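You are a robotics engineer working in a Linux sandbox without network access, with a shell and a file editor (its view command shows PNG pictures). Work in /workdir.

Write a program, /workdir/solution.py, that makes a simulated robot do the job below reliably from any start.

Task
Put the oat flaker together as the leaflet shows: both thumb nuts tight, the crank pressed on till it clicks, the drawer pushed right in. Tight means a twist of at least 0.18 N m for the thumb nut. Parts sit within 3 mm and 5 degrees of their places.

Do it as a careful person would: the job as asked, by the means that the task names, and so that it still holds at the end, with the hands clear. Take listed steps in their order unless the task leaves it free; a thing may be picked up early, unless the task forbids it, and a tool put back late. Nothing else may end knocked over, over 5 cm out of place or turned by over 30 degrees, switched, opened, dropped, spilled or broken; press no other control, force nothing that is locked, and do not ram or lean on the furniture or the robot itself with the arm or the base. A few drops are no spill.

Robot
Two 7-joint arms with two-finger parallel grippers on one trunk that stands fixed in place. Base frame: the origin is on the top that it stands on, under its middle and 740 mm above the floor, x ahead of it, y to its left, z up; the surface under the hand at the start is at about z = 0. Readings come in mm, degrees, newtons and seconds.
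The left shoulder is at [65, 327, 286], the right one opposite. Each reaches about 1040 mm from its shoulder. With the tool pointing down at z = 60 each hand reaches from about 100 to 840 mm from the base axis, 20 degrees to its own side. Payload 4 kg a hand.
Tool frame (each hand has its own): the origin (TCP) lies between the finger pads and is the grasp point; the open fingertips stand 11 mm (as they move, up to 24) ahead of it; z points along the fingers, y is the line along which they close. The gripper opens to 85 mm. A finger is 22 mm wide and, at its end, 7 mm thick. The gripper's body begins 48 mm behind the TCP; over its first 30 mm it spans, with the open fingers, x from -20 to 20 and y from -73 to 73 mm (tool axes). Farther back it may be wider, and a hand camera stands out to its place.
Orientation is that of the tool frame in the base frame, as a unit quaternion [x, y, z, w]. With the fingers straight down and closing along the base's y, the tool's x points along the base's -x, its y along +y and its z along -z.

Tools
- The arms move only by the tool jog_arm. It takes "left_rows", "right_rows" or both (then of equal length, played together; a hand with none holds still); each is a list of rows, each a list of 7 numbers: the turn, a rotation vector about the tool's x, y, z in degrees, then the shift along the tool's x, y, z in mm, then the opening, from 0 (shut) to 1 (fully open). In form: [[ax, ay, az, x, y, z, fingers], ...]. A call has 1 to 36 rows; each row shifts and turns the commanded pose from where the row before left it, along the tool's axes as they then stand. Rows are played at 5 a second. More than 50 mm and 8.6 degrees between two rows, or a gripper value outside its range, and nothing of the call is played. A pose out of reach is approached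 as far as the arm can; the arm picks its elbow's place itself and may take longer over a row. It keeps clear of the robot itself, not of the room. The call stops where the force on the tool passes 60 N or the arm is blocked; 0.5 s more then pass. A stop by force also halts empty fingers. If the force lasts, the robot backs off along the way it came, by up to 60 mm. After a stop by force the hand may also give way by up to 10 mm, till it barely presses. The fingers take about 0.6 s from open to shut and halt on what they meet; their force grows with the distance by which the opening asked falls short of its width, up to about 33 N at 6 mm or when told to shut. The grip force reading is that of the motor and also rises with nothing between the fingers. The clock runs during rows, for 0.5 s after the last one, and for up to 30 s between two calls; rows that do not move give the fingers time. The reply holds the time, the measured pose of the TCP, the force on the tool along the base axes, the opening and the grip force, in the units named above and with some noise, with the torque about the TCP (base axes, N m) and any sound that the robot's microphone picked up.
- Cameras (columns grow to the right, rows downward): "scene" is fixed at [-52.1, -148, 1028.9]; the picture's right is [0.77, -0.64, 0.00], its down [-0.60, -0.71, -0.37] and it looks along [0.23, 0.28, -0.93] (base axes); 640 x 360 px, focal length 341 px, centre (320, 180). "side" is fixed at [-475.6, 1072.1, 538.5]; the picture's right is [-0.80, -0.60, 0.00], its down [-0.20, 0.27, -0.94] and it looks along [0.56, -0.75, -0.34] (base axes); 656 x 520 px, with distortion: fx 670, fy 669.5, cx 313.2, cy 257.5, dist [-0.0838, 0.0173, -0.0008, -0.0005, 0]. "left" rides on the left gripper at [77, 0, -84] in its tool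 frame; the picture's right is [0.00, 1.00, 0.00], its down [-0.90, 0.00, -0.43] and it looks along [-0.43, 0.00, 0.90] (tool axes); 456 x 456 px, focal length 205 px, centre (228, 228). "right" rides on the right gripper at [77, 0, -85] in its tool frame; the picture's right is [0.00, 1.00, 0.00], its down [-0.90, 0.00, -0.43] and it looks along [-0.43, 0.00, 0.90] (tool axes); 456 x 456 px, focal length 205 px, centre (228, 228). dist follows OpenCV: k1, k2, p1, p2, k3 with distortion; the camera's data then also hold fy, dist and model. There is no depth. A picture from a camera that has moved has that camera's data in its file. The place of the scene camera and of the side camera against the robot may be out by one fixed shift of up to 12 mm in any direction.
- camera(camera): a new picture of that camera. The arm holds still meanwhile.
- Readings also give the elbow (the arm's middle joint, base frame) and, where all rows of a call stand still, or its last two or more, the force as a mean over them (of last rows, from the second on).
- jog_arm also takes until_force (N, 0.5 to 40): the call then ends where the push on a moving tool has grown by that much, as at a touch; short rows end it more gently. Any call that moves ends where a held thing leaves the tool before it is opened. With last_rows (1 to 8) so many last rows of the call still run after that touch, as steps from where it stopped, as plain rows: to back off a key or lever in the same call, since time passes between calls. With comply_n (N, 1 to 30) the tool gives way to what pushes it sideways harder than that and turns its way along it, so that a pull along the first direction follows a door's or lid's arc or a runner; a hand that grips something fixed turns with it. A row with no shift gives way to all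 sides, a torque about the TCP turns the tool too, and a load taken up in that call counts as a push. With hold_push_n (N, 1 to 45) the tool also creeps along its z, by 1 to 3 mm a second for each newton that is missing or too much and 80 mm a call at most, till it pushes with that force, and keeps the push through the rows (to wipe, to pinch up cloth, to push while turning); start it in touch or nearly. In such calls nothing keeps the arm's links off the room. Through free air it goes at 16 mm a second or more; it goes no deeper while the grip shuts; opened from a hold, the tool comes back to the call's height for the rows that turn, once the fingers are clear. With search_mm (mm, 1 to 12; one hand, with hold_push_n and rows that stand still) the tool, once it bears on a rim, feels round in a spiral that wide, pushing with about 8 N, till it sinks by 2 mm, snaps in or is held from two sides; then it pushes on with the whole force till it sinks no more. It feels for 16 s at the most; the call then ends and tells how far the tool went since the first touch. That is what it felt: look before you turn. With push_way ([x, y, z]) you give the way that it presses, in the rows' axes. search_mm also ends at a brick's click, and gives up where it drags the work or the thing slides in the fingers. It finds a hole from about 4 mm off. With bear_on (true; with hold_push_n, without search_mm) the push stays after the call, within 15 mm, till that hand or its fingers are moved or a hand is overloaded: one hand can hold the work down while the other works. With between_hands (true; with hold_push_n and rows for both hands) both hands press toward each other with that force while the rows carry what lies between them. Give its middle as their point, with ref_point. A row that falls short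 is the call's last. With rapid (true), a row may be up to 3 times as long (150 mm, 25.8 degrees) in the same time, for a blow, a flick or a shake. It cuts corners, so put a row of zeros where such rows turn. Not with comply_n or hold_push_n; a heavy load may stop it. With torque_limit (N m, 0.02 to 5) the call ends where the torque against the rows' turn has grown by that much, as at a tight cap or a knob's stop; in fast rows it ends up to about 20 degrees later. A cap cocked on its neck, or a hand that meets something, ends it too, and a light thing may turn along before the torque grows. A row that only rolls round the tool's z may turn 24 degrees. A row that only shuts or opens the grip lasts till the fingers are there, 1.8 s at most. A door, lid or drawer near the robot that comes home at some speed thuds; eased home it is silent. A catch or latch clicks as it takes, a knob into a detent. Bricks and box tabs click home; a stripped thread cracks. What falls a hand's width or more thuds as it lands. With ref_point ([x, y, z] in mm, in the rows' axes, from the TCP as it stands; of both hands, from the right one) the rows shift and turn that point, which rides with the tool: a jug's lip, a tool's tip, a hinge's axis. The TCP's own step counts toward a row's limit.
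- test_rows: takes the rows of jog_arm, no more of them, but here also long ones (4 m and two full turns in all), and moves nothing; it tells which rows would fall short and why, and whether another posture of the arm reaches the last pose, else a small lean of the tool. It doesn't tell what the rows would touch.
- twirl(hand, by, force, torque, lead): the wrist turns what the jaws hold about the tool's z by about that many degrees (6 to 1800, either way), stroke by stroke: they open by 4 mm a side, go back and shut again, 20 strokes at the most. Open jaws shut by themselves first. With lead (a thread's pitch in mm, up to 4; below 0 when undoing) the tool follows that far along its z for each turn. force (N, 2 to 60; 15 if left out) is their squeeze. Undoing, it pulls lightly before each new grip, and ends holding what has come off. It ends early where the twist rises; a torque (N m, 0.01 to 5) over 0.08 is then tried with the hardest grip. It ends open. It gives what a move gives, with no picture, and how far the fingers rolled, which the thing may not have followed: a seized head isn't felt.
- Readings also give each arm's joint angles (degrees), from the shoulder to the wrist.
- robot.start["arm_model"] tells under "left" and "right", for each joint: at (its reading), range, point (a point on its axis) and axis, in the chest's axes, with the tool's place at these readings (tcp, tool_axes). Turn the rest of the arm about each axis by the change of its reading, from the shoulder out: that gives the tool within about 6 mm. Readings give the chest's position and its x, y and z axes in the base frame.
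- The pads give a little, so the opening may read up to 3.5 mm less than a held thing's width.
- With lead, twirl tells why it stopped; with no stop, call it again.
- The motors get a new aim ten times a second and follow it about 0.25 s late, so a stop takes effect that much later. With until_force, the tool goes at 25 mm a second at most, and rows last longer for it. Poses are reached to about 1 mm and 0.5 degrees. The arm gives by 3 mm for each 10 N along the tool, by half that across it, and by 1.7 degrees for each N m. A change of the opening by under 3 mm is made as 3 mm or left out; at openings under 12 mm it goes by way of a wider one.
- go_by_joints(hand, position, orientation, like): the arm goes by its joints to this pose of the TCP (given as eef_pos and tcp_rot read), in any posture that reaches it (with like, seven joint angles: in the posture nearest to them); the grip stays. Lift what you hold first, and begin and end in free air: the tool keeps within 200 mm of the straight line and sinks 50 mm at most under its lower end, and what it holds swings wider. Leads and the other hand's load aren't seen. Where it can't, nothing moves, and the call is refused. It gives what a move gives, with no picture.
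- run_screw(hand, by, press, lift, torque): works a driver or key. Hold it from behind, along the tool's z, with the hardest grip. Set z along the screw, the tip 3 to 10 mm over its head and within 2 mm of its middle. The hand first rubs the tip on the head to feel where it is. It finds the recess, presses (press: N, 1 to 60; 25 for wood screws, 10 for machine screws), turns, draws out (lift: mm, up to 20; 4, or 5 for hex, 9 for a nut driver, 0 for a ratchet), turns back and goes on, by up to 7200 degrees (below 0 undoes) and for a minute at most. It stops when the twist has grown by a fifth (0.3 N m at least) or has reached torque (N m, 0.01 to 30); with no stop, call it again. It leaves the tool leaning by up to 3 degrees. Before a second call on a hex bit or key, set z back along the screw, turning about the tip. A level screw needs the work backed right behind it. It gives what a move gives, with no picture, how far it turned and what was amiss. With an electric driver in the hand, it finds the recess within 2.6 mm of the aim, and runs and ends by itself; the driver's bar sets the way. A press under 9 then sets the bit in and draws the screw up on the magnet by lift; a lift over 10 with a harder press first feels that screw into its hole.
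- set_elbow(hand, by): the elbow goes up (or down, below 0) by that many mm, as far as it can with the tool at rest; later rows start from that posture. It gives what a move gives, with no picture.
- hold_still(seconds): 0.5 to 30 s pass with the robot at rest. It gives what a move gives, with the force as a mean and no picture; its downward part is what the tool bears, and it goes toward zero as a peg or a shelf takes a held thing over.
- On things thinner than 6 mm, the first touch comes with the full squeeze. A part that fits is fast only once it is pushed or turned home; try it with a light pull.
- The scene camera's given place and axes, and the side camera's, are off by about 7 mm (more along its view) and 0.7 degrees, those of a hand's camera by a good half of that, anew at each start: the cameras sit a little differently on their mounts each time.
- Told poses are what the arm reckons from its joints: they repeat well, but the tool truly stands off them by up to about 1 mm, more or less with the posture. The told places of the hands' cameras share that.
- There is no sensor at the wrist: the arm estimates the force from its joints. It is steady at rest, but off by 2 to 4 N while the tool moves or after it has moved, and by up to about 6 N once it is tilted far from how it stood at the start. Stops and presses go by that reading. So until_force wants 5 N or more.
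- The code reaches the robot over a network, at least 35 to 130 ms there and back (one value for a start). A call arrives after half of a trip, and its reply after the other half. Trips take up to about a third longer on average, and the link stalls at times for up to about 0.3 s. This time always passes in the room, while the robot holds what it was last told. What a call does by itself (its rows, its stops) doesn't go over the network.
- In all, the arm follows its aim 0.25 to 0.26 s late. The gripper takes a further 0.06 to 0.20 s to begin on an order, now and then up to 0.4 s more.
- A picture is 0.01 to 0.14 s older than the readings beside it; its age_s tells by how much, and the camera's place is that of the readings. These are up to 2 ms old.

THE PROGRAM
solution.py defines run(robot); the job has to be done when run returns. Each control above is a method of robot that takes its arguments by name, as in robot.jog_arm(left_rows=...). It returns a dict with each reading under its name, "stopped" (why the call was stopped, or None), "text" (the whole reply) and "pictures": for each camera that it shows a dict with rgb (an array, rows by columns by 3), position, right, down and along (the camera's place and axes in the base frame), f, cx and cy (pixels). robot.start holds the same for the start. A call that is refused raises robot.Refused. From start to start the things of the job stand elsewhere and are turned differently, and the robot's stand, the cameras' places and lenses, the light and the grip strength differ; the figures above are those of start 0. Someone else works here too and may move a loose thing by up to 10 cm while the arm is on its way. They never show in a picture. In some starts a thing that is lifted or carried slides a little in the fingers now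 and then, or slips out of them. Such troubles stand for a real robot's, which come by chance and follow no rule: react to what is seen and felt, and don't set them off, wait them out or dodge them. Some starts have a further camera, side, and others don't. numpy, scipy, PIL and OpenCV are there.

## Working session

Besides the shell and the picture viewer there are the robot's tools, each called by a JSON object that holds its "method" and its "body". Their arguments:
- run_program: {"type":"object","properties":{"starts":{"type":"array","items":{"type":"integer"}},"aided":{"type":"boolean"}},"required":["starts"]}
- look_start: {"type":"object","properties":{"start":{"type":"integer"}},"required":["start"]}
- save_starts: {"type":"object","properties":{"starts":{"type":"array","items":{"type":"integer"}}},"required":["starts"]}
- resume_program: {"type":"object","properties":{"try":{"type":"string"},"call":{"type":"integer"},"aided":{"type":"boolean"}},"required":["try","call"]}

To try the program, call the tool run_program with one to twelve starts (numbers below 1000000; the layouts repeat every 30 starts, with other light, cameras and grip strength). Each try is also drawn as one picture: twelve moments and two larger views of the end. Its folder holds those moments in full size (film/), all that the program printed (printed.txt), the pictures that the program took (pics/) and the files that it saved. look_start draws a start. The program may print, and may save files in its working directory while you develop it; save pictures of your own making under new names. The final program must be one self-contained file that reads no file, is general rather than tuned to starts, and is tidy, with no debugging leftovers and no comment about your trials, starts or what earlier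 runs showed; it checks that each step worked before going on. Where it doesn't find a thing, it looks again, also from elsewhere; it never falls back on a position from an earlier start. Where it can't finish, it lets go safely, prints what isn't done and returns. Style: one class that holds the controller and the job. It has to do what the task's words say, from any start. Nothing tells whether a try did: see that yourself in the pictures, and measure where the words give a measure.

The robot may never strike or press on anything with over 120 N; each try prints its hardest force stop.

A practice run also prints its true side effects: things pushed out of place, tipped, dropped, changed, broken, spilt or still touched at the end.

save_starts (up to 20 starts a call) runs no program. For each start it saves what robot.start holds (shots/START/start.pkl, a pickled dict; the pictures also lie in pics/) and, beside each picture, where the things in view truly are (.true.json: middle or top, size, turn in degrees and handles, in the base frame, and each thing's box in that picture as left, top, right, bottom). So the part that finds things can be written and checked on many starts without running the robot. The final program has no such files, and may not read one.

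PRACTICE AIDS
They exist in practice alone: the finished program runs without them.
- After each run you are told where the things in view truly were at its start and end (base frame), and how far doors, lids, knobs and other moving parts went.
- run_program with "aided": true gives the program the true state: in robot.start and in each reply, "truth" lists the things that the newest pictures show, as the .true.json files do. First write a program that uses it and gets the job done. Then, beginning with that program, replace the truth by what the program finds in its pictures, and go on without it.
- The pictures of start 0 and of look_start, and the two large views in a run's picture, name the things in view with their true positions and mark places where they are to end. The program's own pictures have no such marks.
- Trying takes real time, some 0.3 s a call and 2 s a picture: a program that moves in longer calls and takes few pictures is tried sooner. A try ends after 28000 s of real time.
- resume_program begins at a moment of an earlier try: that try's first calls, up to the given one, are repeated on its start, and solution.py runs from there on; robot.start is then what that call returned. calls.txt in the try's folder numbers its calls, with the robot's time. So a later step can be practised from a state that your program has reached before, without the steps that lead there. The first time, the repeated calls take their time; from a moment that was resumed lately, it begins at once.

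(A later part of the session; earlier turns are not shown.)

{"method": "run_program", "body": {"starts": [8,21,11,27,1,20,22,3,36,47], "aided": true}}

```text
start 8: the program ran to its end; ended at 252 s after 152 calls; force stops 0; side effects: none; picture: runs/028_start8/film.png
truly, at the start (base frame, mm): oat flaker frame middle [326.0, 68.0, 78.0], turned -81.0 degrees; short roller middle [363.0, 379.0, 28.0], turned -1.0 degrees; long roller middle [303.0, 367.0, 28.0], turned -1.0 degrees; bearing block middle [254.0, 259.0, 23.0], turned -91.0 degrees; bearing block middle [234.0, -52.0, 15.0], turned 104.0 degrees; roller cover middle [242.0, 372.0, 21.0], turned -91.0 degrees; oat hopper middle [444.0, -456.0, 39.0], turned -165.0 degrees; oat drawer middle [248.0, -305.0, 31.0], turned 169.0 degrees; thumb nut middle [264.0, -196.0, 17.0], turned -101.0 degrees; thumb nut middle [323.0, -207.0, 17.0], turned -101.0 degrees; flaker crank middle [347.0, -327.0, 19.0], turned -106.0 degrees; hopper board middle [309.0, -281.0, 9.0], turned -101.0 degrees; oat flaker leaflet middle [546.0, 217.0, 133.0], turned -90.0 degrees
truly, at the end (base frame, mm): oat flaker frame middle [326.0, 70.0, 78.0], turned -81.0 degrees; short roller middle [364.0, 379.0, 28.0], turned -1.0 degrees; long roller middle [330.0, 57.0, 100.0], turned -171.0 degrees; bearing block middle [254.0, 259.0, 23.0], turned -91.0 degrees; bearing block middle [352.0, 32.0, 119.0], turned 98.0 degrees; roller cover middle [242.0, 372.0, 21.0], turned -91.0 degrees; oat hopper middle [444.0, -456.0, 39.0], turned -165.0 degrees; oat drawer middle [248.0, -305.0, 31.0], turned 169.0 degrees; thumb nut middle [264.0, -196.0, 17.0], turned -101.0 degrees; thumb nut middle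 [323.0, -207.0, 17.0], turned -101.0 degrees; flaker crank middle [341.0, -23.0, 70.0], turned 9.0 degrees; dish cloth middle [148.0, 839.0, 162.0], its own corners [[70.0, 908.0, 161.0], [70.0, 904.0, 163.0], [222.0, 906.0, 162.0], [221.0, 907.0, 161.0]], 52% lying open; arepa press middle [388.0, 872.0, 180.0], turned -89.0 degrees; arepa press lid middle [558.0, 875.0, 330.0], turned to 110.0 degrees (shut 0.0, open 110.0)
truly, parts that move: arepa press lid turns from 0 (shut) to 110 (open) degrees: 110 at the start, 110 to 110 on the way, 110 at the end
[229s v30] The oat flaker is assembled.
real 606 cpu 8

start 21: the program ran to its end; ended at 246 s after 153 calls; force stops 0; side effects: none; picture: runs/028_start21/film.png
truly, at the start (base frame, mm): oat flaker frame middle [265.0, 190.0, 78.0], turned -75.0 degrees; short roller middle [293.0, 476.0, 28.0], turned 7.0 degrees; long roller middle [235.0, 455.0, 28.0], turned 7.0 degrees; bearing block middle [202.0, 341.0, 23.0], turned -83.0 degrees; bearing block middle [369.0, 526.0, 15.0], turned 175.0 degrees; roller cover middle [174.0, 452.0, 21.0], turned -83.0 degrees; oat hopper middle [242.0, 18.0, 39.0], turned -92.0 degrees; oat drawer middle [217.0, -268.0, 31.0], turned -176.0 degrees; thumb nut middle [205.0, -158.0, 17.0], turned -86.0 degrees; thumb nut middle [265.0, -154.0, 17.0], turned -86.0 degrees; flaker crank middle [318.0, -264.0, 19.0], turned -92.0 degrees; oat flaker leaflet middle [536.0, 376.0, 133.0], turned -84.0 degrees; hopper board middle [270.0, -229.0, 9.0], turned -86.0 degrees; roller board middle [240.0, 424.0, 16.0], turned -83.0 degrees
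truly, at the end (base frame, mm): oat flaker frame middle [265.0, 192.0, 78.0], turned -75.0 degrees; short roller middle [294.0, 476.0, 28.0], turned 7.0 degrees; long roller middle [270.0, 180.0, 100.0], turned -165.0 degrees; bearing block middle [202.0, 341.0, 23.0], turned -83.0 degrees; bearing block middle [295.0, 156.0, 119.0], turned 105.0 degrees; roller cover middle [174.0, 452.0, 21.0], turned -83.0 degrees; oat hopper middle [242.0, 18.0, 39.0], turned -92.0 degrees; oat drawer middle [217.0, -268.0, 31.0], turned -176.0 degrees; thumb nut middle [205.0, -158.0, 17.0], turned -86.0 degrees; thumb nut middle [265.0, -154.0, 17.0], turned -86.0 degrees; flaker crank middle [289.0, 101.0, 70.0], turned 15.0 degrees; roller board middle [240.0, 424.0, 16.0], turned -83.0 degrees
[227s v31] The oat flaker is assembled.
real 614 cpu 8

start 11: the program ran to its end; ended at 256 s after 158 calls; force stops 0; side effects: none; picture: runs/028_start11/film.png
truly, at the start (base frame, mm): oat flaker frame middle [260.0, 183.0, 78.0], turned -84.0 degrees; short roller middle [331.0, 469.0, 28.0], turned -2.0 degrees; long roller middle [270.0, 457.0, 28.0], turned -2.0 degrees; bearing block middle [220.0, 350.0, 23.0], turned -92.0 degrees; bearing block middle [370.0, 294.0, 15.0], turned -89.0 degrees; roller cover middle [209.0, 463.0, 21.0], turned -92.0 degrees; oat hopper middle [285.0, 24.0, 39.0], turned -147.0 degrees; oat drawer middle [207.0, -272.0, 31.0], turned -178.0 degrees; thumb nut middle [199.0, -162.0, 17.0], turned -88.0 degrees; thumb nut middle [259.0, -160.0, 17.0], turned -88.0 degrees; flaker crank middle [308.0, -272.0, 19.0], turned -94.0 degrees; oat flaker leaflet middle [541.0, 320.0, 133.0], turned -89.0 degrees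; roller board middle [270.0, 426.0, 16.0], turned -92.0 degrees; hopper board middle [261.0, -235.0, 9.0], turned -88.0 degrees
truly, at the end (base frame, mm): oat flaker frame middle [261.0, 185.0, 78.0], turned -83.0 degrees; short roller middle [332.0, 469.0, 28.0], turned -2.0 degrees; long roller middle [265.0, 173.0, 100.0], turned -173.0 degrees; bearing block middle [220.0, 350.0, 23.0], turned -92.0 degrees; bearing block middle [286.0, 147.0, 119.0], turned -84.0 degrees; roller cover middle [209.0, 463.0, 21.0], turned -92.0 degrees; oat hopper middle [285.0, 24.0, 39.0], turned -147.0 degrees; oat drawer middle [207.0, -272.0, 31.0], turned -178.0 degrees; thumb nut middle [199.0, -162.0, 17.0], turned -88.0 degrees; thumb nut middle [259.0, -160.0, 17.0], turned -88.0 degrees; flaker crank middle [274.0, 93.0, 70.0], turned 7.0 degrees; roller board middle [270.0, 426.0, 16.0], turned -92.0 degrees
[242s v30] The oat flaker is assembled.
real 604 cpu 9

start 27: the program ran to its end; ended at 122 s after 69 calls; force stops 0; side effects: none; picture: runs/028_start27/film.png
truly, at the start (base frame, mm): oat flaker frame middle [228.0, 260.0, 78.0], turned -110.0 degrees; short roller middle [260.0, 540.0, 28.0], turned -7.0 degrees; long roller middle [199.0, 533.0, 28.0], turned -7.0 degrees; bearing block middle [194.0, 95.0, 15.0], turned 115.0 degrees; bearing block middle [284.0, 406.0, 23.0], turned 175.0 degrees; roller cover middle [139.0, 545.0, 21.0], turned -97.0 degrees; oat hopper middle [272.0, 10.0, 39.0], turned 7.0 degrees; oat drawer middle [89.0, -179.0, 31.0], turned 174.0 degrees; thumb nut middle [96.0, -69.0, 17.0], turned -96.0 degrees; thumb nut middle [155.0, -76.0, 17.0], turned -96.0 degrees; flaker crank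 middle [189.0, -193.0, 19.0], turned -102.0 degrees; oat flaker leaflet middle [478.0, 336.0, 133.0], turned -91.0 degrees; roller board middle [196.0, 503.0, 16.0], turned -97.0 degrees; hopper board middle [147.0, -150.0, 9.0], turned -96.0 degrees
truly, at the end (base frame, mm): oat flaker frame middle [228.0, 260.0, 78.0], turned -110.0 degrees; short roller middle [260.0, 540.0, 28.0], turned -7.0 degrees; long roller middle [199.0, 533.0, 28.0], turned -7.0 degrees; bearing block middle [194.0, 95.0, 15.0], turned 115.0 degrees; bearing block middle [284.0, 406.0, 23.0], turned 175.0 degrees; roller cover middle [139.0, 545.0, 21.0], turned -97.0 degrees; oat hopper middle [272.0, 10.0, 39.0], turned 7.0 degrees; oat drawer middle [89.0, -179.0, 31.0], turned 174.0 degrees; thumb nut middle [96.0, -69.0, 17.0], turned -96.0 degrees; thumb nut middle [155.0, -76.0, 17.0], turned -96.0 degrees; flaker crank middle [189.0, -193.0, 19.0], turned -102.0 degrees; roller board middle [196.0, 503.0, 16.0], turned -97.0 degrees; oat flaker leaflet middle [478.0, 336.0, 133.0], turned -91.0 degrees; cream sisal sleeve middle [51.0, 447.0, -223.0], turned -96.0 degrees; leg and post board middle [159.0, 648.0, -231.0], turned -96.0 degrees; rack leg middle [34.0, 608.0, -230.0], turned -96.0 degrees
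[53s v11] Setback with the long roller: there is no way to take hold of the long roller
[90s v15] Setback with the long roller: there is no way to take hold of the long roller
real 245 cpu 25

start 1: the program ran to its end; ended at 253 s after 144 calls; force stops 0; side effects: none; picture: runs/028_start1/film.png
truly, at the start (base frame, mm): oat flaker frame middle [263.0, 30.0, 78.0], turned -101.0 degrees; short roller middle [291.0, 328.0, 28.0], turned -6.0 degrees; long roller middle [230.0, 320.0, 28.0], turned -6.0 degrees; bearing block middle [173.0, 217.0, 23.0], turned -96.0 degrees; bearing block middle [378.0, 171.0, 15.0], turned -149.0 degrees; roller cover middle [170.0, 331.0, 21.0], turned -96.0 degrees; oat hopper middle [217.0, -121.0, 39.0], turned -94.0 degrees; oat drawer middle [169.0, -414.0, 31.0], turned 175.0 degrees; thumb nut middle [174.0, -304.0, 17.0], turned -95.0 degrees; thumb nut middle [234.0, -310.0, 17.0], turned -95.0 degrees; flaker crank middle [270.0, -426.0, 19.0], turned -100.0 degrees; oat flaker leaflet middle [526.0, 158.0, 133.0], turned -92.0 degrees; roller board middle [228.0, 290.0, 16.0], turned -96.0 degrees; hopper board middle [227.0, -384.0, 9.0], turned -95.0 degrees
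truly, at the end (base frame, mm): oat flaker frame middle [264.0, 31.0, 78.0], turned -100.0 degrees; short roller middle [292.0, 328.0, 28.0], turned -6.0 degrees; long roller middle [263.0, 18.0, 100.0], turned 170.0 degrees; bearing block middle [173.0, 217.0, 23.0], turned -96.0 degrees; bearing block middle [276.0, -14.0, 119.0], turned -100.0 degrees; roller cover middle [170.0, 331.0, 21.0], turned -96.0 degrees; oat hopper middle [217.0, -121.0, 39.0], turned -94.0 degrees; oat drawer middle [169.0, -414.0, 31.0], turned 175.0 degrees; thumb nut middle [174.0, -304.0, 17.0], turned -95.0 degrees; thumb nut middle [234.0, -310.0, 17.0], turned -95.0 degrees; flaker crank middle [247.0, -61.0, 70.0], turned -10.0 degrees; arepa press middle [344.0, 819.0, 180.0], turned -91.0 degrees; hopper board middle [227.0, -384.0, 9.0], turned -95.0 degrees
truly, parts that move: arepa press lid turns from 0 (shut) to 110 (open) degrees: 110 at the start, 110 to 110 on the way, 110 at the end
[234s v30] The oat flaker is assembled.
real 640 cpu 8

start 20: the program ran to its end; ended at 217 s after 143 calls; force stops 0; side effects: none; picture: runs/028_start20/film.png
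truly, at the start (base frame, mm): oat flaker frame middle [247.0, 284.0, 78.0], turned -73.0 degrees; short roller middle [276.0, 566.0, 28.0], turned 5.0 degrees; long roller middle [218.0, 546.0, 28.0], turned 5.0 degrees; bearing block middle [106.0, 482.0, 15.0], turned -171.0 degrees; bearing block middle [315.0, 458.0, 23.0], turned 32.0 degrees; roller cover middle [156.0, 545.0, 21.0], turned -85.0 degrees; oat hopper middle [7.0, -123.0, 39.0], turned -157.0 degrees; oat drawer middle [205.0, -173.0, 31.0], turned -175.0 degrees; thumb nut middle [190.0, -64.0, 17.0], turned -85.0 degrees; thumb nut middle [250.0, -59.0, 17.0], turned -85.0 degrees; flaker crank middle [305.0, -168.0, 19.0], turned -91.0 degrees; arepa press middle [255.0, 1066.0, 180.0], turned -85.0 degrees; dish cloth middle [18.0, 1017.0, 162.0], its own corners [[-65.0, 1079.0, 161.0], [-64.0, 1076.0, 163.0], [87.0, 1089.0, 162.0], [86.0, 1090.0, 161.0]], 52% lying open; arepa press lid middle [424.0, 1080.0, 330.0], turned to 110.0 degrees (shut 0.0, open 110.0); roller board middle [221.0, 516.0, 16.0], turned -85.0 degrees; hopper board middle [256.0, -134.0, 9.0], turned -85.0 degrees
truly, at the end (base frame, mm): oat flaker frame middle [247.0, 285.0, 78.0], turned -73.0 degrees; short roller middle [277.0, 566.0, 28.0], turned 5.0 degrees; long roller middle [253.0, 273.0, 100.0], turned -163.0 degrees; bearing block middle [106.0, 482.0, 15.0], turned -171.0 degrees; bearing block middle [279.0, 251.0, 119.0], turned 107.0 degrees; roller cover middle [156.0, 545.0, 21.0], turned -85.0 degrees; oat hopper middle [7.0, -123.0, 39.0], turned -157.0 degrees; oat drawer middle [205.0, -173.0, 31.0], turned -175.0 degrees; thumb nut middle [190.0, -64.0, 17.0], turned -85.0 degrees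; thumb nut middle [250.0, -59.0, 17.0], turned -85.0 degrees; flaker crank middle [275.0, 195.0, 70.0], turned 17.0 degrees; oat flaker leaflet middle [483.0, 468.0, 133.0], turned -76.0 degrees; roller board middle [220.0, 516.0, 16.0], turned -85.0 degrees
truly, parts that move: arepa press lid turns from 0 (shut) to 110 (open) degrees: 110 at the start, 110 to 110 on the way, 110 at the end
[207s v29] The oat flaker is assembled.
real 534 cpu 8

start 22: the program ran to its end; ended at 274 s after 150 calls; force stops 0; side effects: none; picture: runs/028_start22/film.png
truly, at the start (base frame, mm): oat flaker frame middle [260.0, 81.0, 78.0], turned -72.0 degrees; short roller middle [319.0, 355.0, 28.0], turned 1.0 degrees; long roller middle [260.0, 340.0, 28.0], turned 1.0 degrees; bearing block middle [215.0, 230.0, 23.0], turned -89.0 degrees; bearing block middle [374.0, 222.0, 19.0], turned -94.0 degrees; roller cover middle [198.0, 343.0, 21.0], turned -89.0 degrees; oat hopper middle [489.0, -50.0, 39.0], turned 72.0 degrees; oat drawer middle [198.0, -377.0, 31.0], turned -179.0 degrees; thumb nut middle [191.0, -267.0, 17.0], turned -89.0 degrees; thumb nut middle [251.0, -266.0, 17.0], turned -89.0 degrees; flaker crank middle [299.0, -378.0, 19.0], turned -94.0 degrees; oat flaker leaflet middle [546.0, 245.0, 133.0], turned -86.0 degrees; hopper board middle [252.0, -341.0, 9.0], turned -89.0 degrees; roller board middle [261.0, 309.0, 16.0], turned -89.0 degrees
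truly, at the end (base frame, mm): oat flaker frame middle [260.0, 82.0, 78.0], turned -72.0 degrees; short roller middle [319.0, 355.0, 28.0], turned 1.0 degrees; long roller middle [265.0, 70.0, 100.0], turned -162.0 degrees; bearing block middle [215.0, 230.0, 23.0], turned -89.0 degrees; bearing block middle [292.0, 48.0, 119.0], turned -72.0 degrees; roller cover middle [198.0, 343.0, 21.0], turned -89.0 degrees; oat hopper middle [489.0, -50.0, 39.0], turned 72.0 degrees; oat drawer middle [198.0, -377.0, 31.0], turned -179.0 degrees; thumb nut middle [191.0, -267.0, 17.0], turned -89.0 degrees; thumb nut middle [251.0, -266.0, 17.0], turned -89.0 degrees; flaker crank middle [292.0, -6.0, 70.0], turned 18.0 degrees
[254s v31] The oat flaker is assembled.
real 677 cpu 53

start 3: the program ran to its end; ended at 240 s after 152 calls; force stops 0; side effects: none; picture: runs/028_start3/film.png
truly, at the start (base frame, mm): oat flaker frame middle [300.0, 95.0, 78.0], turned -78.0 degrees; short roller middle [339.0, 383.0, 28.0], turned 0.0 degrees; long roller middle [279.0, 368.0, 28.0], turned 0.0 degrees; bearing block middle [233.0, 259.0, 23.0], turned -90.0 degrees; bearing block middle [454.0, 150.0, 15.0], turned -173.0 degrees; roller cover middle [218.0, 372.0, 21.0], turned -90.0 degrees; oat hopper middle [407.0, -40.0, 39.0], turned 121.0 degrees; oat drawer middle [269.0, -362.0, 31.0], turned -177.0 degrees; thumb nut middle [258.0, -253.0, 17.0], turned -87.0 degrees; thumb nut middle [318.0, -250.0, 17.0], turned -87.0 degrees; flaker crank middle [370.0, -360.0, 19.0], turned -92.0 degrees; oat flaker leaflet middle [587.0, 282.0, 133.0], turned -89.0 degrees; hopper board middle [322.0, -325.0, 9.0], turned -87.0 degrees;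 roller board middle [280.0, 338.0, 16.0], turned -90.0 degrees
truly, at the end (base frame, mm): oat flaker frame middle [300.0, 96.0, 78.0], turned -78.0 degrees; short roller middle [340.0, 383.0, 28.0], turned 0.0 degrees; long roller middle [304.0, 84.0, 100.0], turned -168.0 degrees; bearing block middle [233.0, 259.0, 23.0], turned -90.0 degrees; bearing block middle [328.0, 59.0, 119.0], turned 102.0 degrees; roller cover middle [218.0, 372.0, 21.0], turned -90.0 degrees; oat hopper middle [407.0, -40.0, 39.0], turned 121.0 degrees; oat drawer middle [269.0, -362.0, 31.0], turned -177.0 degrees; thumb nut middle [258.0, -253.0, 17.0], turned -87.0 degrees; thumb nut middle [318.0, -250.0, 17.0], turned -87.0 degrees; flaker crank middle [320.0, 5.0, 70.0], turned 12.0 degrees
[220s v32] The oat flaker is assembled.
real 569 cpu 9

start 36: the program ran to its end; ended at 236 s after 142 calls; force stops 0; side effects: none; picture: runs/028_start36/film.png
truly, at the start (base frame, mm): oat flaker frame middle [306.0, 125.0, 78.0], turned -101.0 degrees; short roller middle [362.0, 400.0, 28.0], turned 5.0 degrees; long roller middle [304.0, 380.0, 28.0], turned 5.0 degrees; bearing block middle [228.0, 268.0, 23.0], turned 72.0 degrees; bearing block middle [429.0, 503.0, 15.0], turned -68.0 degrees; roller cover middle [242.0, 379.0, 21.0], turned -85.0 degrees; oat hopper middle [551.0, -2.0, 39.0], turned -68.0 degrees; oat drawer middle [295.0, -339.0, 31.0], turned 176.0 degrees; thumb nut middle [297.0, -229.0, 17.0], turned -94.0 degrees; thumb nut middle [356.0, -232.0, 17.0], turned -94.0 degrees; flaker crank middle [395.0, -348.0, 19.0], turned -99.0 degrees; oat flaker leaflet middle [604.0, 284.0, 133.0], turned -86.0 degrees; roller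 board middle [307.0, 350.0, 16.0], turned -85.0 degrees; hopper board middle [352.0, -307.0, 9.0], turned -94.0 degrees
truly, at the end (base frame, mm): oat flaker frame middle [306.0, 126.0, 78.0], turned -101.0 degrees; short roller middle [362.0, 400.0, 28.0], turned 5.0 degrees; long roller middle [306.0, 113.0, 100.0], turned 169.0 degrees; bearing block middle [227.0, 268.0, 23.0], turned 72.0 degrees; bearing block middle [318.0, 81.0, 119.0], turned -101.0 degrees; roller cover middle [242.0, 379.0, 21.0], turned -85.0 degrees; oat hopper middle [551.0, -2.0, 39.0], turned -68.0 degrees; oat drawer middle [295.0, -339.0, 31.0], turned 176.0 degrees; thumb nut middle [297.0, -229.0, 17.0], turned -94.0 degrees; thumb nut middle [356.0, -232.0, 17.0], turned -94.0 degrees; flaker crank middle [287.0, 34.0, 70.0], turned -11.0 degrees
[222s v30] The oat flaker is assembled.
real 592 cpu 8

start 47: the program ran to its end; ended at 351 s after 202 calls; force stops 0; side effects: none; picture: runs/028_start47/film.png
truly, at the start (base frame, mm): oat flaker frame middle [355.0, 68.0, 78.0], turned -87.0 degrees; short roller middle [399.0, 344.0, 28.0], turned -1.0 degrees; long roller middle [339.0, 331.0, 28.0], turned -1.0 degrees; bearing block middle [455.0, 330.0, 15.0], turned -8.0 degrees; bearing block middle [421.0, 234.0, 23.0], turned -171.0 degrees; roller cover middle [277.0, 336.0, 21.0], turned -91.0 degrees; oat hopper middle [420.0, -92.0, 39.0], turned 74.0 degrees; oat drawer middle [248.0, -383.0, 31.0], turned 179.0 degrees; thumb nut middle [246.0, -273.0, 17.0], turned -91.0 degrees; thumb nut middle [306.0, -275.0, 17.0], turned -91.0 degrees; flaker crank middle [349.0, -389.0, 19.0], turned -97.0 degrees; oat flaker leaflet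 middle [588.0, 169.0, 133.0], turned -92.0 degrees; roller board middle [339.0, 300.0, 16.0], turned -91.0 degrees; hopper board middle [304.0, -350.0, 9.0], turned -91.0 degrees
truly, at the end (base frame, mm): oat flaker frame middle [355.0, 69.0, 78.0], turned -87.0 degrees; short roller middle [400.0, 344.0, 28.0], turned -1.0 degrees; long roller middle [357.0, 56.0, 100.0], turned -177.0 degrees; bearing block middle [455.0, 330.0, 15.0], turned -8.0 degrees; bearing block middle [377.0, 28.0, 119.0], turned 93.0 degrees; roller cover middle [277.0, 336.0, 21.0], turned -91.0 degrees; oat hopper middle [420.0, -92.0, 39.0], turned 74.0 degrees; oat drawer middle [248.0, -383.0, 31.0], turned 179.0 degrees; thumb nut middle [246.0, -273.0, 17.0], turned -91.0 degrees; thumb nut middle [306.0, -275.0, 17.0], turned -91.0 degrees; flaker crank middle [364.0, -24.0, 70.0], turned 3.0 degrees; arepa press middle [432.0, 843.0, 180.0], turned -91.0 degrees; arepa press lid middle [602.0, 839.0, 330.0], turned to 110.0 degrees (shut 0.0, open 110.0)
truly, parts that move: arepa press lid turns from 0 (shut) to 110 (open) degrees: 110 at the start, 110 to 110 on the way, 110 at the end
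[149s v24] Setback with the crank: the crank is not where it was
[328s v41] The oat flaker is assembled.
real 823 cpu 65
```

```bash
cd /workdir; for s in 8 21 11 1 20 22 3 36 47; do echo "=== $s"; awk '/picked crank/{f=1} f' runs/028_start$s/log.txt | cut -c1-170 | grep -v "^  frame" | head -24; done
```

```text
=== 8
picked crank right lean 20 width 4.8 [-43.8  72.9 -78.  114.7  58.3  77.3 106.9]
  held [ 0.64 -0.04 -1.38  0.6   0.49 -0.46] 0.87 77 [v25] err [ 0.1 -0.6 -0.4] tilt 89.6/90
  held [ 0.47 -0.16 -0.02 -0.23  0.22 -0.14] 0.84 73 [v26] err [-0.3 -0.7 -0. ] tilt 90.1/91
  insert left 14.9 off [  3.25 -14.57  -0.93] [-0.4 -0.8  1.3] True
  search: stopped in row 3 (right hand): it sank and bears again, or is held from two sides; the commanded pose is now the measured one [-0.55  0.83  1.17 -1.78  0.37 -0.
  press [ 1.96  0.28 -0.21 -0.02] [ 0.5 -3.8  4. ] 4.8 31.7 [ 0.1   0.3  -0.6  -0.21 -0.02 -0.09]
  press [ 4.84  0.56 -0.11 -0.02] [-0.7 -6.9  3.6] 4.8 32.0 [ 0.2   0.6  -0.5  -0.54  0.11 -0.23]
  press [ 6.79  0.74  0.   -0.  ] [-0.9 -8.9  3.9] 4.8 32.2 [ 0.3   0.8  -0.5  -0.69  0.1  -0.16]
  press [ 9.84  1.06 -0.08 -0.  ] [ -0.3 -11.9   4.8] 4.8 32.4 [ 0.2   1.1  -0.4  -0.96  0.07 -0.4 ]
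  press [13.67  1.35 -0.11 -0.  ] [ -0.5 -15.8   7.9] 4.8 32.5 [ 0.2   1.4  -0.5  -1.16 -0.09 -0.48]
  press [16.72  1.63 -0.01 -0.  ] [ -2.5 -19.2   7.9] 4.8 31.8 [ 0.3   1.7  -0.4  -1.49  0.03 -0.62]
  press [17.5   3.3   0.88 -1.32] [ -1.3 -19.8   6.8] 4.8 31.6 [ 0.4   3.4  -0.4  -1.58 -0.13 -0.66]
  press [20.78  3.5   5.41 -1.3 ] [ -0.5 -23.    7.2] 5.3 32.0 [ 0.4   3.6  -0.4  -1.79 -0.14 -0.74]
  sound ['heard: snap'] snap
  press [24.41  3.46 11.43 -1.6 ] [ -2.  -26.9   7.7] 5.3 32.6 [ 1.3   3.7  -0.5  -1.07 -0.05 -1.32]
  relaxed [-0.2 -1.8  2.5] [ 1.   0.8 -1.6]
  seat crank [ 0.78 -0.18  0.89] 0.74 893 [v30] err [-0.2  0.  -1.1] tilt 90.1/90
The oat flaker is assembled.
=== 21
picked crank right lean 20 width 4.8 [ -4.7  40.5 -25.3 120.   16.7  43.4 151.8]
  held [ 0.17 -0.72 -1.13 -0.27  1.39 -0.42] 0.91 68 [v26] err [-0.5 -1.3 -0.5] tilt 90.0/90
  held [-0.19 -0.08  0.05  0.12  0.3   0.06] 0.91 68 [v27] err [-0.3 -0.6 -0.2] tilt 90.0/90
  insert left 14.0 off [  2.52 -13.82   0.36] [ 0.2  2.  -3.9] True
  search: None [-2.28  1.08  4.16 -1.34 -0.06 -0.28] [ 2.2 -5.9 -5.6]
  press [ 3.65  0.24 -0.24 -0.03] [-0.1 -2.4 -4.9] 4.8 26.6 [ 0.2   0.3   0.3  -0.21 -0.03 -0.09]
  press [ 6.39  0.43 -0.37 -0.03] [ 0.4 -5.1 -4.7] 4.8 26.4 [ 0.2   0.5   0.3  -0.46 -0.17 -0.33]
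  press [ 9.52  0.72 -0.22 -0.03] [-0.6 -8.6 -3.3] 4.8 26.7 [ 0.2   0.8   0.3  -0.84 -0.11 -0.36]
  press [11.27  0.82 -0.24 -0.03] [ -0.2 -10.3  -3.1] 4.8 26.3 [ 0.2   0.9   0.   -0.9  -0.07 -0.52]
  press [13.01  1.26 -0.15 -0.03] [ -0.6 -12.2  -3.4] 4.8 26.5 [ 0.    1.3  -0.6  -1.09 -0.25 -0.6 ]
  press [16.73  1.89  1.02 -0.22] [ -1.2 -16.2  -2.8] 5.1 26.4 [ 0.2   2.   -0.4  -1.47 -0.14 -0.64]
  press [17.75  2.44  2.5  -0.99] [ -0.2 -17.   -3.4] 5.1 27.2 [ 0.3   2.6  -1.1  -1.51 -0.3  -0.78]
  press [20.93  2.63  9.88 -0.97] [  0.1 -20.2  -3.7] 5.1 26.3 [ 0.3   2.8  -1.1  -1.78 -0.29 -1.03]
  sound ['heard: snap'] snap
  press [22.08  2.87 13.1  -0.87] [ -1.1 -21.7  -2.3] 5.1 26.5 [ 0.5   3.1  -0.3  -1.41 -0.14 -1.36]
  relaxed [ 0.3  0.8 -4.2] [ 0.  -0.5  1. ]
  seat crank [ 1.48 -0.42  0.04] 0.71 914 [v31] err [ 0.4  0.1 -0.2] tilt 90.0/90
The oat flaker is assembled.
=== 11
picked crank right lean 20 width 4.8 [ -8.2  40.2 -27.7 122.2  18.7  42.1 148.4]
  held [ 0.72 -0.31 -1.47  0.37  2.12 -0.07] 0.87 84 [v25] err [-0.2 -0.6  1.1] tilt 89.7/90
  held [0.11 0.09 0.21 0.36 0.37 0.14] 0.79 87 [v26] err [-0.8 -1.   1.2] tilt 90.0/90
  insert left 14.8 off [  2.05 -14.71  -0.55] [ 1.3 -1.4 -0.2] True
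  search: stopped in row 3 (right hand): it sank and bears again, or is held from two sides; the commanded pose is now the measured one [-0.55  0.79  1.65 -2.02  0.58 -0.
  press [ 2.4   0.31  0.11 -0.  ] [ 2.  -4.1 -1.1] 4.8 41.5 [-0.1   0.3  -0.1  -0.32  0.13 -0.14]
  press [ 3.81  0.5   0.18 -0.  ] [ 1.2 -5.6 -1.1] 4.8 41.2 [ 0.    0.5  -0.2  -0.53  0.12 -0.23]
  press [ 7.12  0.97 -0.1  -0.  ] [ 0.5 -9.  -0.4] 4.8 41.2 [ 0.2   1.   -0.4  -0.85  0.1  -0.37]
  press [10.28  1.27  0.09 -0.  ] [ -0.7 -12.3   1.1] 4.8 41.0 [ 0.2   1.3  -0.4  -1.11  0.19 -0.36]
  press [15.09  1.81  0.21 -0.  ] [ -1.2 -17.2   3. ] 4.8 41.2 [-0.2   1.8  -0.1  -1.32  0.18 -0.45]
  press [16.85  2.02  0.27 -0.  ] [ -0.6 -18.9   2.9] 4.8 40.9 [-0.3   2.   -0.1  -1.63  0.06 -0.59]
  press [19.46  2.49  0.7  -0.2 ] [ -0.3 -21.5   2.7] 4.8 41.1 [ 0.    2.5  -0.4  -1.79  0.05 -0.78]
  sound ['heard: snap'] snap
  press [19.86  4.31  6.06 -2.26] [  0.6 -21.8   2.8] 5.3 41.3 [ 2.6   4.6   0.3  -1.07 -0.18 -0.97]
  relaxed [ 0.1 -2.1 -1.4] [ 1.8 -1.7 -1.6]
  seat crank [ 1.15 -0.17  0.61] 0.72 891 [v30] err [-0.1 -0.1 -0.5] tilt 90.3/90
The oat flaker is assembled.
=== 1
picked crank right lean 20 width 4.8 [  -2.7   35.5   18.6  129.4   -9.4   36.2 -156.6]
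  held [-0.37 -0.32 -0.45  0.59  1.56 -0.26] 0.9 99 [v25] err [-0.8 -0.1  0.8] tilt 89.5/90
  held [ 0.39 -0.05 -0.33 -0.01  0.25 -0.06] 0.88 102 [v26] err [-0.4  0.3  0.4] tilt 89.7/90
  insert left 13.8 off [ -2.88 -13.46   0.07] [ 1.2 -0.4 -0.2] True
  search: None [ 1.02  1.44  1.47 -1.63  1.38 -0.28] [ 2.9 -8.5 -2.5]
  press [ 3.26  0.54  0.04 -0.  ] [ -0.5 -11.3  -2.6] 4.8 35.0 [ 1.3   0.3  -0.3  -0.12  0.99 -0.1 ]
  press [ 6.25  0.99  0.2  -0.  ] [ -0.7 -14.3  -2. ] 4.8 35.0 [ 1.1   0.8   0.1  -0.54  1.03 -0.28]
  press [10.17  1.32  0.25 -0.  ] [ -2.2 -18.   -1.1] 4.8 34.7 [ 1.8   1.   -0.6  -0.86  1.06 -0.41]
  press [13.45  2.01  1.35 -0.53] [ -4.  -21.   -1.5] 4.8 35.1 [ 1.8   1.7  -0.6  -1.    1.18 -0.35]
  sound ['heard: snap'] snap
  press [16.83  2.02  6.04 -0.53] [ -5.8 -24.1  -0.3] 4.8 35.7 [ 1.9   1.7   0.4  -0.47  1.02 -0.74]
  relaxed [-1.  -9.7 -1.5] [2.9 2.5 0.6]
  seat crank [ 0.84 -0.11  0.5 ] 0.77 964 [v30] err [-0.7 -0.3 -0.7] tilt 90.4/90
The oat flaker is assembled.
=== 20
picked crank right lean 20 width 4.7 [  3.6  44.7 -34.4 115.2  19.1  45.6 135.5]
  held [-0.13 -0.24  0.43  0.16 -0.34 -0.35] 0.85 80 [v24] err [ 0.4 -0.6  0. ] tilt 89.8/90
  held [ 0.24 -0.06  0.33 -0.24 -0.31 -0.01] 0.77 80 [v25] err [ 0.5 -0.3 -0.4] tilt 90.0/90
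  insert left 0.5 off [ 1.13 -0.21 -0.1 ] [ 0.4 -2.1  0.4] True
  press [ 2.58  0.19 -0.5  -0.  ] [ 0.3 -4.3  1. ] 4.7 26.0 [ 0.    0.2   0.   -0.33  0.06 -0.12]
  press [ 5.51  0.67 -0.47 -0.  ] [ 0.5 -7.3  1. ] 4.7 26.1 [ 0.    0.7  -0.4  -0.52 -0.08 -0.21]
  press [ 7.05  0.83 -0.5  -0.  ] [ 0.2 -9.   1.9] 4.7 26.3 [ 0.1   0.9  -0.4  -0.65  0.01 -0.25]
  press [10.04  1.12 -0.47 -0.  ] [  0.3 -12.1   3.1] 4.7 26.0 [ 0.1   1.2  -0.4  -0.96 -0.04 -0.38]
  press [12.79  1.53 -0.47 -0.  ] [  0.2 -15.    3.8] 5.0 26.3 [ 0.    1.6  -0.5  -1.18 -0.02 -0.48]
  press [15.9   2.33  1.18 -0.51] [  0.4 -18.2   4.1] 5.0 25.8 [ 0.2   2.5  -0.3  -1.49 -0.07 -0.61]
  sound ['heard: snap'] snap
  press [18.32  2.62  4.54 -0.38] [ -0.5 -21.    4.6] 5.0 26.3 [ 0.2   2.8  -0.3  -1.68 -0.21 -0.7 ]
  relaxed [-1.7 -1.9  0.9] [ 2.1  1.3 -0.9]
  seat crank [ 0.98 -0.2   1.31] 0.58 925 [v29] err [ 0.2 -0.1 -1.1] tilt 90.3/90
The oat flaker is assembled.
=== 22
picked crank right lean 30 width 4.8 [  11.3   43.5   23.8  117.   -14.    53.1 -158.6]
  held [-0.15  0.15  1.49  0.22  5.95 -0.03] 0.83 83 [v25] err [ 2.8 -0.3 -2.3] tilt 89.8/90
  held [ 0.62 -0.33 -1.48 -0.53  0.13 -0.33] 0.81 89 [v26] err [ 1.8 -0.2 -1.1] tilt 90.1/90
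  held [-0.34 -0.19  1.11  0.09  0.03 -0.07] 0.83 85 [v27] err [ 2.8 -0.3 -1. ] tilt 90.0/90
  insert left -0.2 off [ 0.58  0.38 -0.7 ] [ 0.7 -6.1  2.3] False
  press [ 2.12  0.32 -0.03 -0.03] [ 0.5 -3.7  1.5] 4.8 30.9 [-0.1   0.3   0.1  -0.3  -0.2  -0.11]
  press [ 3.86  0.48 -0.1  -0.03] [ 0.  -5.7  2.3] 4.8 30.0 [ 0.    0.5   0.2  -0.42 -0.11 -0.14]
  press [ 6.49  0.89 -0.13 -0.03] [ 0.5 -8.3  2.9] 4.8 30.4 [-0.4   0.8   0.3  -0.73 -0.22 -0.28]
  press [ 9.5   1.33 -0.03 -0.03] [  1.  -11.3   3.1] 4.8 29.9 [-0.6   1.2   0.4  -1.11 -0.28 -0.55]
  press [12.    1.87 -0.   -0.03] [  1.1 -13.9   3.3] 4.8 30.4 [-0.8   1.7   0.5  -1.19 -0.44 -0.58]
  press [15.2   2.4   0.06 -0.03] [  1.  -17.3   4.6] 4.8 29.9 [-1.    2.2   0.7  -1.62 -0.47 -0.75]
  sound ['heard: snap'] snap
  press [18.16  2.91  1.87 -0.63] [  4.1 -19.4   4. ] 5.3 30.7 [-0.5   2.9   0.3  -1.19 -0.4  -0.95]
  relaxed [ 0.1 -1.3 -0.5] [-0.3  1.4  1.2]
  seat crank [1.25 0.62 1.09] 0.6 919 [v31] err [-0.5 -0.3 -0.7] tilt 90.4/90
The oat flaker is assembled.
=== 3
picked crank right lean 20 width 4.8 [  13.6   41.7   22.9  112.5  -16.    49.8 -158.7]
  held [ 1.12 -0.37  1.79 -1.06  2.28 -0.09] 0.82 75 [v25] err [ 1.6 -0.6  0.1] tilt 90.4/90
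  held [ 0.13  0.17 -0.65  0.08  4.05 -0.27] 0.83 69 [v26] err [ 2.7  0.1 -0.6] tilt 89.9/89
  held [ 0.32  0.04 -1.33 -0.35 -0.51 -0.04] 0.75 74 [v27] err [ 1.3 -0.2 -0.3] tilt 89.8/89
  held [-0.38 -0.22  0.79  0.14 -0.24 -0.16] 0.75 69 [v28] err [ 2.2  0.2 -0.2] tilt 89.8/90
  insert left -0.2 off [ 0.04  0.25 -0.24] [-1.6 -1.5  3. ] False
  press [ 2.88  0.27 -0.1  -0.  ] [-0.8 -1.3  2.3] 4.8 34.4 [ 0.1   0.3   0.1  -0.21 -0.02 -0.1 ]
  press [5.8  0.72 0.08 0.02] [-0.9 -4.3  3.1] 4.8 34.2 [ 0.3   0.8   0.   -0.46 -0.04 -0.09]
  press [7.67 0.94 0.18 0.02] [ 0.1 -6.   3.1] 4.8 34.2 [ 0.2   1.    0.1  -0.61 -0.16 -0.3 ]
  press [10.99  1.27 -0.12 -0.  ] [ 0.1 -9.4  3.7] 4.8 34.2 [ 0.5   1.4   0.2  -1.03 -0.09 -0.23]
  press [13.46  1.48 -0.02 -0.  ] [  0.2 -11.9   4.3] 4.8 34.4 [ 0.4   1.6   0.3  -1.17 -0.26 -0.43]
  press [17.13  2.38 -0.02 -0.  ] [ -1.  -15.9   4.9] 4.8 34.3 [ 0.3   2.5   0.7  -1.59 -0.25 -0.63]
  sound ['heard: snap'] snap
  press [18.73  3.24  3.78 -1.61] [  0.6 -17.2   2.1] 5.3 34.7 [ 0.9   3.5   0.2  -0.87 -0.19 -0.8 ]
  relaxed [-1.9  0.9 -1.8] [0.9 0.4 1.7]
  seat crank [1.12 0.05 0.87] 0.68 925 [v32] err [ 0.7 -0.2 -1.1] tilt 89.9/90
The oat flaker is assembled.
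=== 36
picked crank right lean 20 width 4.8 [-18.1  45.4 -24.8 106.2  18.5  53.6 159.2]
  held [ 0.49 -1.01 -0.21  0.8   0.88 -0.36] 0.93 97 [v25] err [-0.1 -0.1  0.7] tilt 89.5/90
  held [ 0.3   0.67 -0.62  0.01 -0.15  0.05] 0.9 102 [v26] err [ 0.2 -0.7  0.5] tilt 89.7/90
  insert left 13.4 off [ -2.01 -13.29   0.17] [-2.3 -2.6 -3.1] True
  search: None [ 0.89  1.81  3.67 -0.7   2.95 -0.77] [-0.3 -7.9 -2.8]
  press [ 1.45  0.12  0.08 -0.  ] [ 0.2 -9.4 -3.2] 4.8 32.0 [0.6  0.   0.4  0.19 0.86 0.04]
  press [ 3.87  0.41 -0.02 -0.  ] [ -0.6 -11.7  -2.5] 4.8 32.2 [ 0.6   0.3   0.5  -0.11  0.99 -0.09]
  sound ['heard: snap'] snap
  press [ 7.16  1.29  0.27 -0.  ] [ -1.9 -14.8  -2.5] 4.8 32.0 [ 1.1   1.1   0.1  -0.07  0.99 -0.2 ]
  relaxed [ 1.7 -6.9 -5.6] [-0.8  2.1  0.7]
  seat crank [ 0.77 -0.21  0.5 ] 0.73 943 [v30] err [ 0.7 -0.4 -0.9] tilt 90.2/90
The oat flaker is assembled.
=== 47
picked crank right lean 0 width 4.9 [  -2.1   29.8    8.9  136.3  -16.3   14.5 -155.2]
  held [-1.18 -0.59  1.35  0.7  -0.24 -0.27] 0.85 80 [v31] err [-1.   0.4  0.3] tilt 89.1/90
== plan crank [('right', 3.0, 20), None] 246.9
  lying crank [-0.09 -0.51 -0.86 -0.13 -0.06 -0.43] 0.69 of 0.48 [v33] err [-0.5  0.8 -0.9] tilt 89.8/90
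picked crank right lean 20 width 4.9 [ 37.7  37.9  24.1 128.7  66.8  -8.4 -88.9]
  held [ 0.28  0.15 -0.33  0.37  6.02 -0.04] 0.82 89 [v34] err [ 3.2  0.  -1.8] tilt 90.1/90
  held [-0.48 -0.46  1.23 -0.24  0.53  0.25] 0.77 96 [v35] err [ 4.4 -0.4 -1.2] tilt 90.3/90
  held [ 0.13  0.13 -0.65 -0.03  2.25 -0.04] 0.79 96 [v36] err [ 5.2 -0.2 -1.6] tilt 90.4/90
  held [-0.33  0.04  0.75  0.01  0.28 -0.03] 0.79 94 [v37] err [ 6.4 -0.  -2. ] tilt 90.0/90
  insert left -0.3 off [0.91 0.36 0.1 ] [ 1.9 -4.5 -0.9] False
  press [ 3.55  0.27  0.   -0.  ] [ 1.4 -7.7 -0.2] 4.9 35.2 [ 0.4   0.3  -0.1  -0.31 -0.01 -0.16]
  press [ 6.54  0.56  0.   -0.  ] [  1.3 -10.7   0.1] 4.9 35.7 [ 0.6   0.6  -0.3  -0.56 -0.02 -0.16]
  press [ 8.41  0.85  0.   -0.  ] [  1.  -12.6   1.1] 4.9 35.5 [ 0.8   0.9  -0.4  -0.77 -0.02 -0.26]
  press [12.05  1.23  0.1  -0.  ] [  0.1 -16.3   2.2] 4.9 35.5 [ 1.1   1.3  -0.4  -1.17 -0.03 -0.47]
  press [15.49  2.25  1.96 -0.39] [ -0.8 -19.8   3.1] 4.9 34.8 [ 0.8   2.3   0.3  -1.48  0.06 -0.63]
  press [17.46  2.55  6.43 -0.39] [ -1.2 -21.8   3.6] 5.2 35.2 [ 0.8   2.6   0.4  -1.69  0.11 -0.73]
  sound ['heard: snap'] snap
  press [21.49  2.52 10.9  -0.5 ] [ -0.5 -25.8   5.6] 4.9 35.0 [ 1.3   2.6   0.7  -0.96 -0.03 -1.14]
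  relaxed [ 1.4 -6.5  1.1] [ 1.1  2.3 -0.2]
  seat crank [ 1.79 -0.48  0.45] 0.5 861 [v41] err [-0.8 -0.2  0.2] tilt 90.3/90
The oat flaker is assembled.
```

View /workdir/runs/028_start3/film.png

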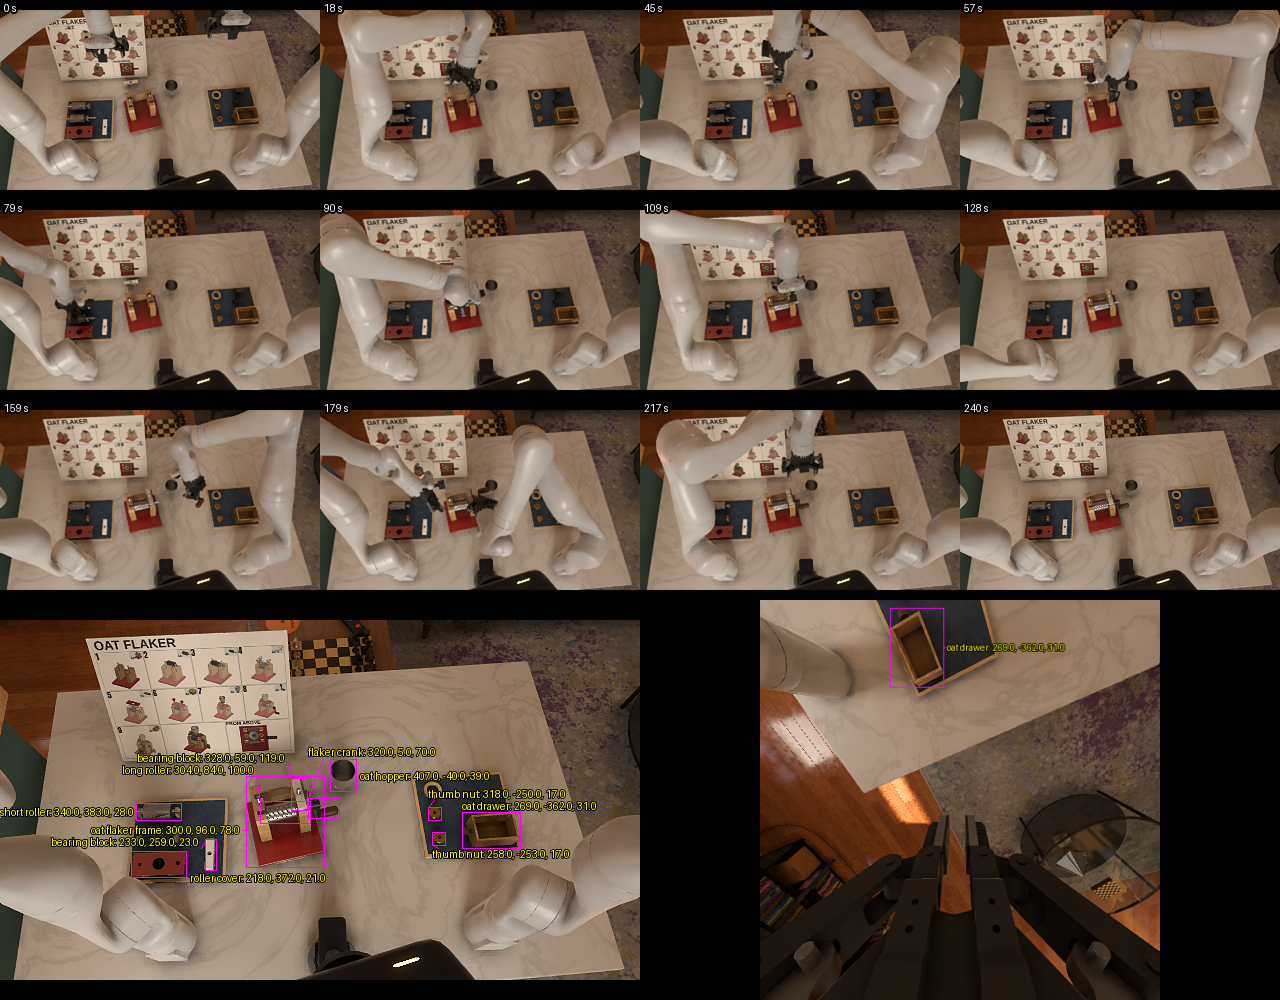

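```bash
cd /workdir && for s in 8 21 11 1 36 20 3; do echo "=== $s"; awk '/picked crank/{f=1} f' runs/028_start$s/log.txt | cut -c1-170 | grep "^  frame" | head -2; done; python ov.py tmp/o.png 2 1.6 runs/028_start21/v027.pkl runs/028_start36/v026.pkl
```

```text
=== 8
  frame [ 0.31 -0.46 -0.26 -0.17  0.09  0.08] 0.82 327 [v25] err [-0.4 -0.5 -0.2] tilt 0.2/0
  frame [ 0.17 -0.06 -0.26  0.   -0.03 -0.04] 0.82 339 [v26] err [-0.3 -0.5 -0.5] tilt 0.2/0
=== 21
  frame [-0.58 -0.15  0.23  0.14  0.28  0.21] 0.87 326 [v26] err [ 0.2 -0.3 -0.6] tilt 0.2/0
  frame [ 0.65  0.13  0.01 -0.01 -0.06 -0.1 ] 0.86 342 [v27] err [ 0.8 -0.1 -0.6] tilt 0.1/0
=== 11
  frame [ 0.69 -0.36  0.94 -0.07 -0.01  0.05] 0.82 325 [v25] err [ 0.7 -0.1  0.8] tilt 0.1/0
  frame [ 0.23  0.14 -0.13  0.01 -0.03 -0.1 ] 0.79 344 [v26] err [0.8 0.  0.7] tilt 0.1/0
=== 1
  frame [ 0.68 -0.54  0.03 -0.24  0.15  0.08] 0.82 321 [v25] err [ 0.1 -0.3 -0.2] tilt 0.1/0
  frame [-0.39  0.15 -0.01 -0.03  0.06  0.04] 0.79 329 [v26] err [-0.3 -0.2 -0.2] tilt 0.2/0
=== 36
  frame [-0.01 -0.91  0.09 -0.16  0.16  0.02] 0.84 318 [v25] err [ 0.6 -1.1 -0.2] tilt 0.1/0
  frame [-0.51  0.59 -0.04 -0.04  0.01 -0.05] 0.82 321 [v26] err [ 0.1 -0.4 -0.2] tilt 0.2/0
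=== 20
  frame [-0.57  0.25 -0.15 -0.    0.09  0.08] 0.78 329 [v24] err [-0.7 -0.6 -0.4] tilt 0.1/0
  frame [ 0.49  0.21 -0.13 -0.03 -0.04 -0.14] 0.74 351 [v25] err [-0.3 -0.3 -0.5] tilt 0.1/0
=== 3
  frame [-1.04 -0.35  0.17 -0.05 -0.    0.26] 0.82 329 [v25] err [-0.5 -0.3  0.1] tilt 0.1/0
  frame [ 0.59  0.08 -0.09 -0.02 -0.07 -0.18] 0.79 368 [v26] err [ 0.  -0.1 -0. ] tilt 0.1/0
```

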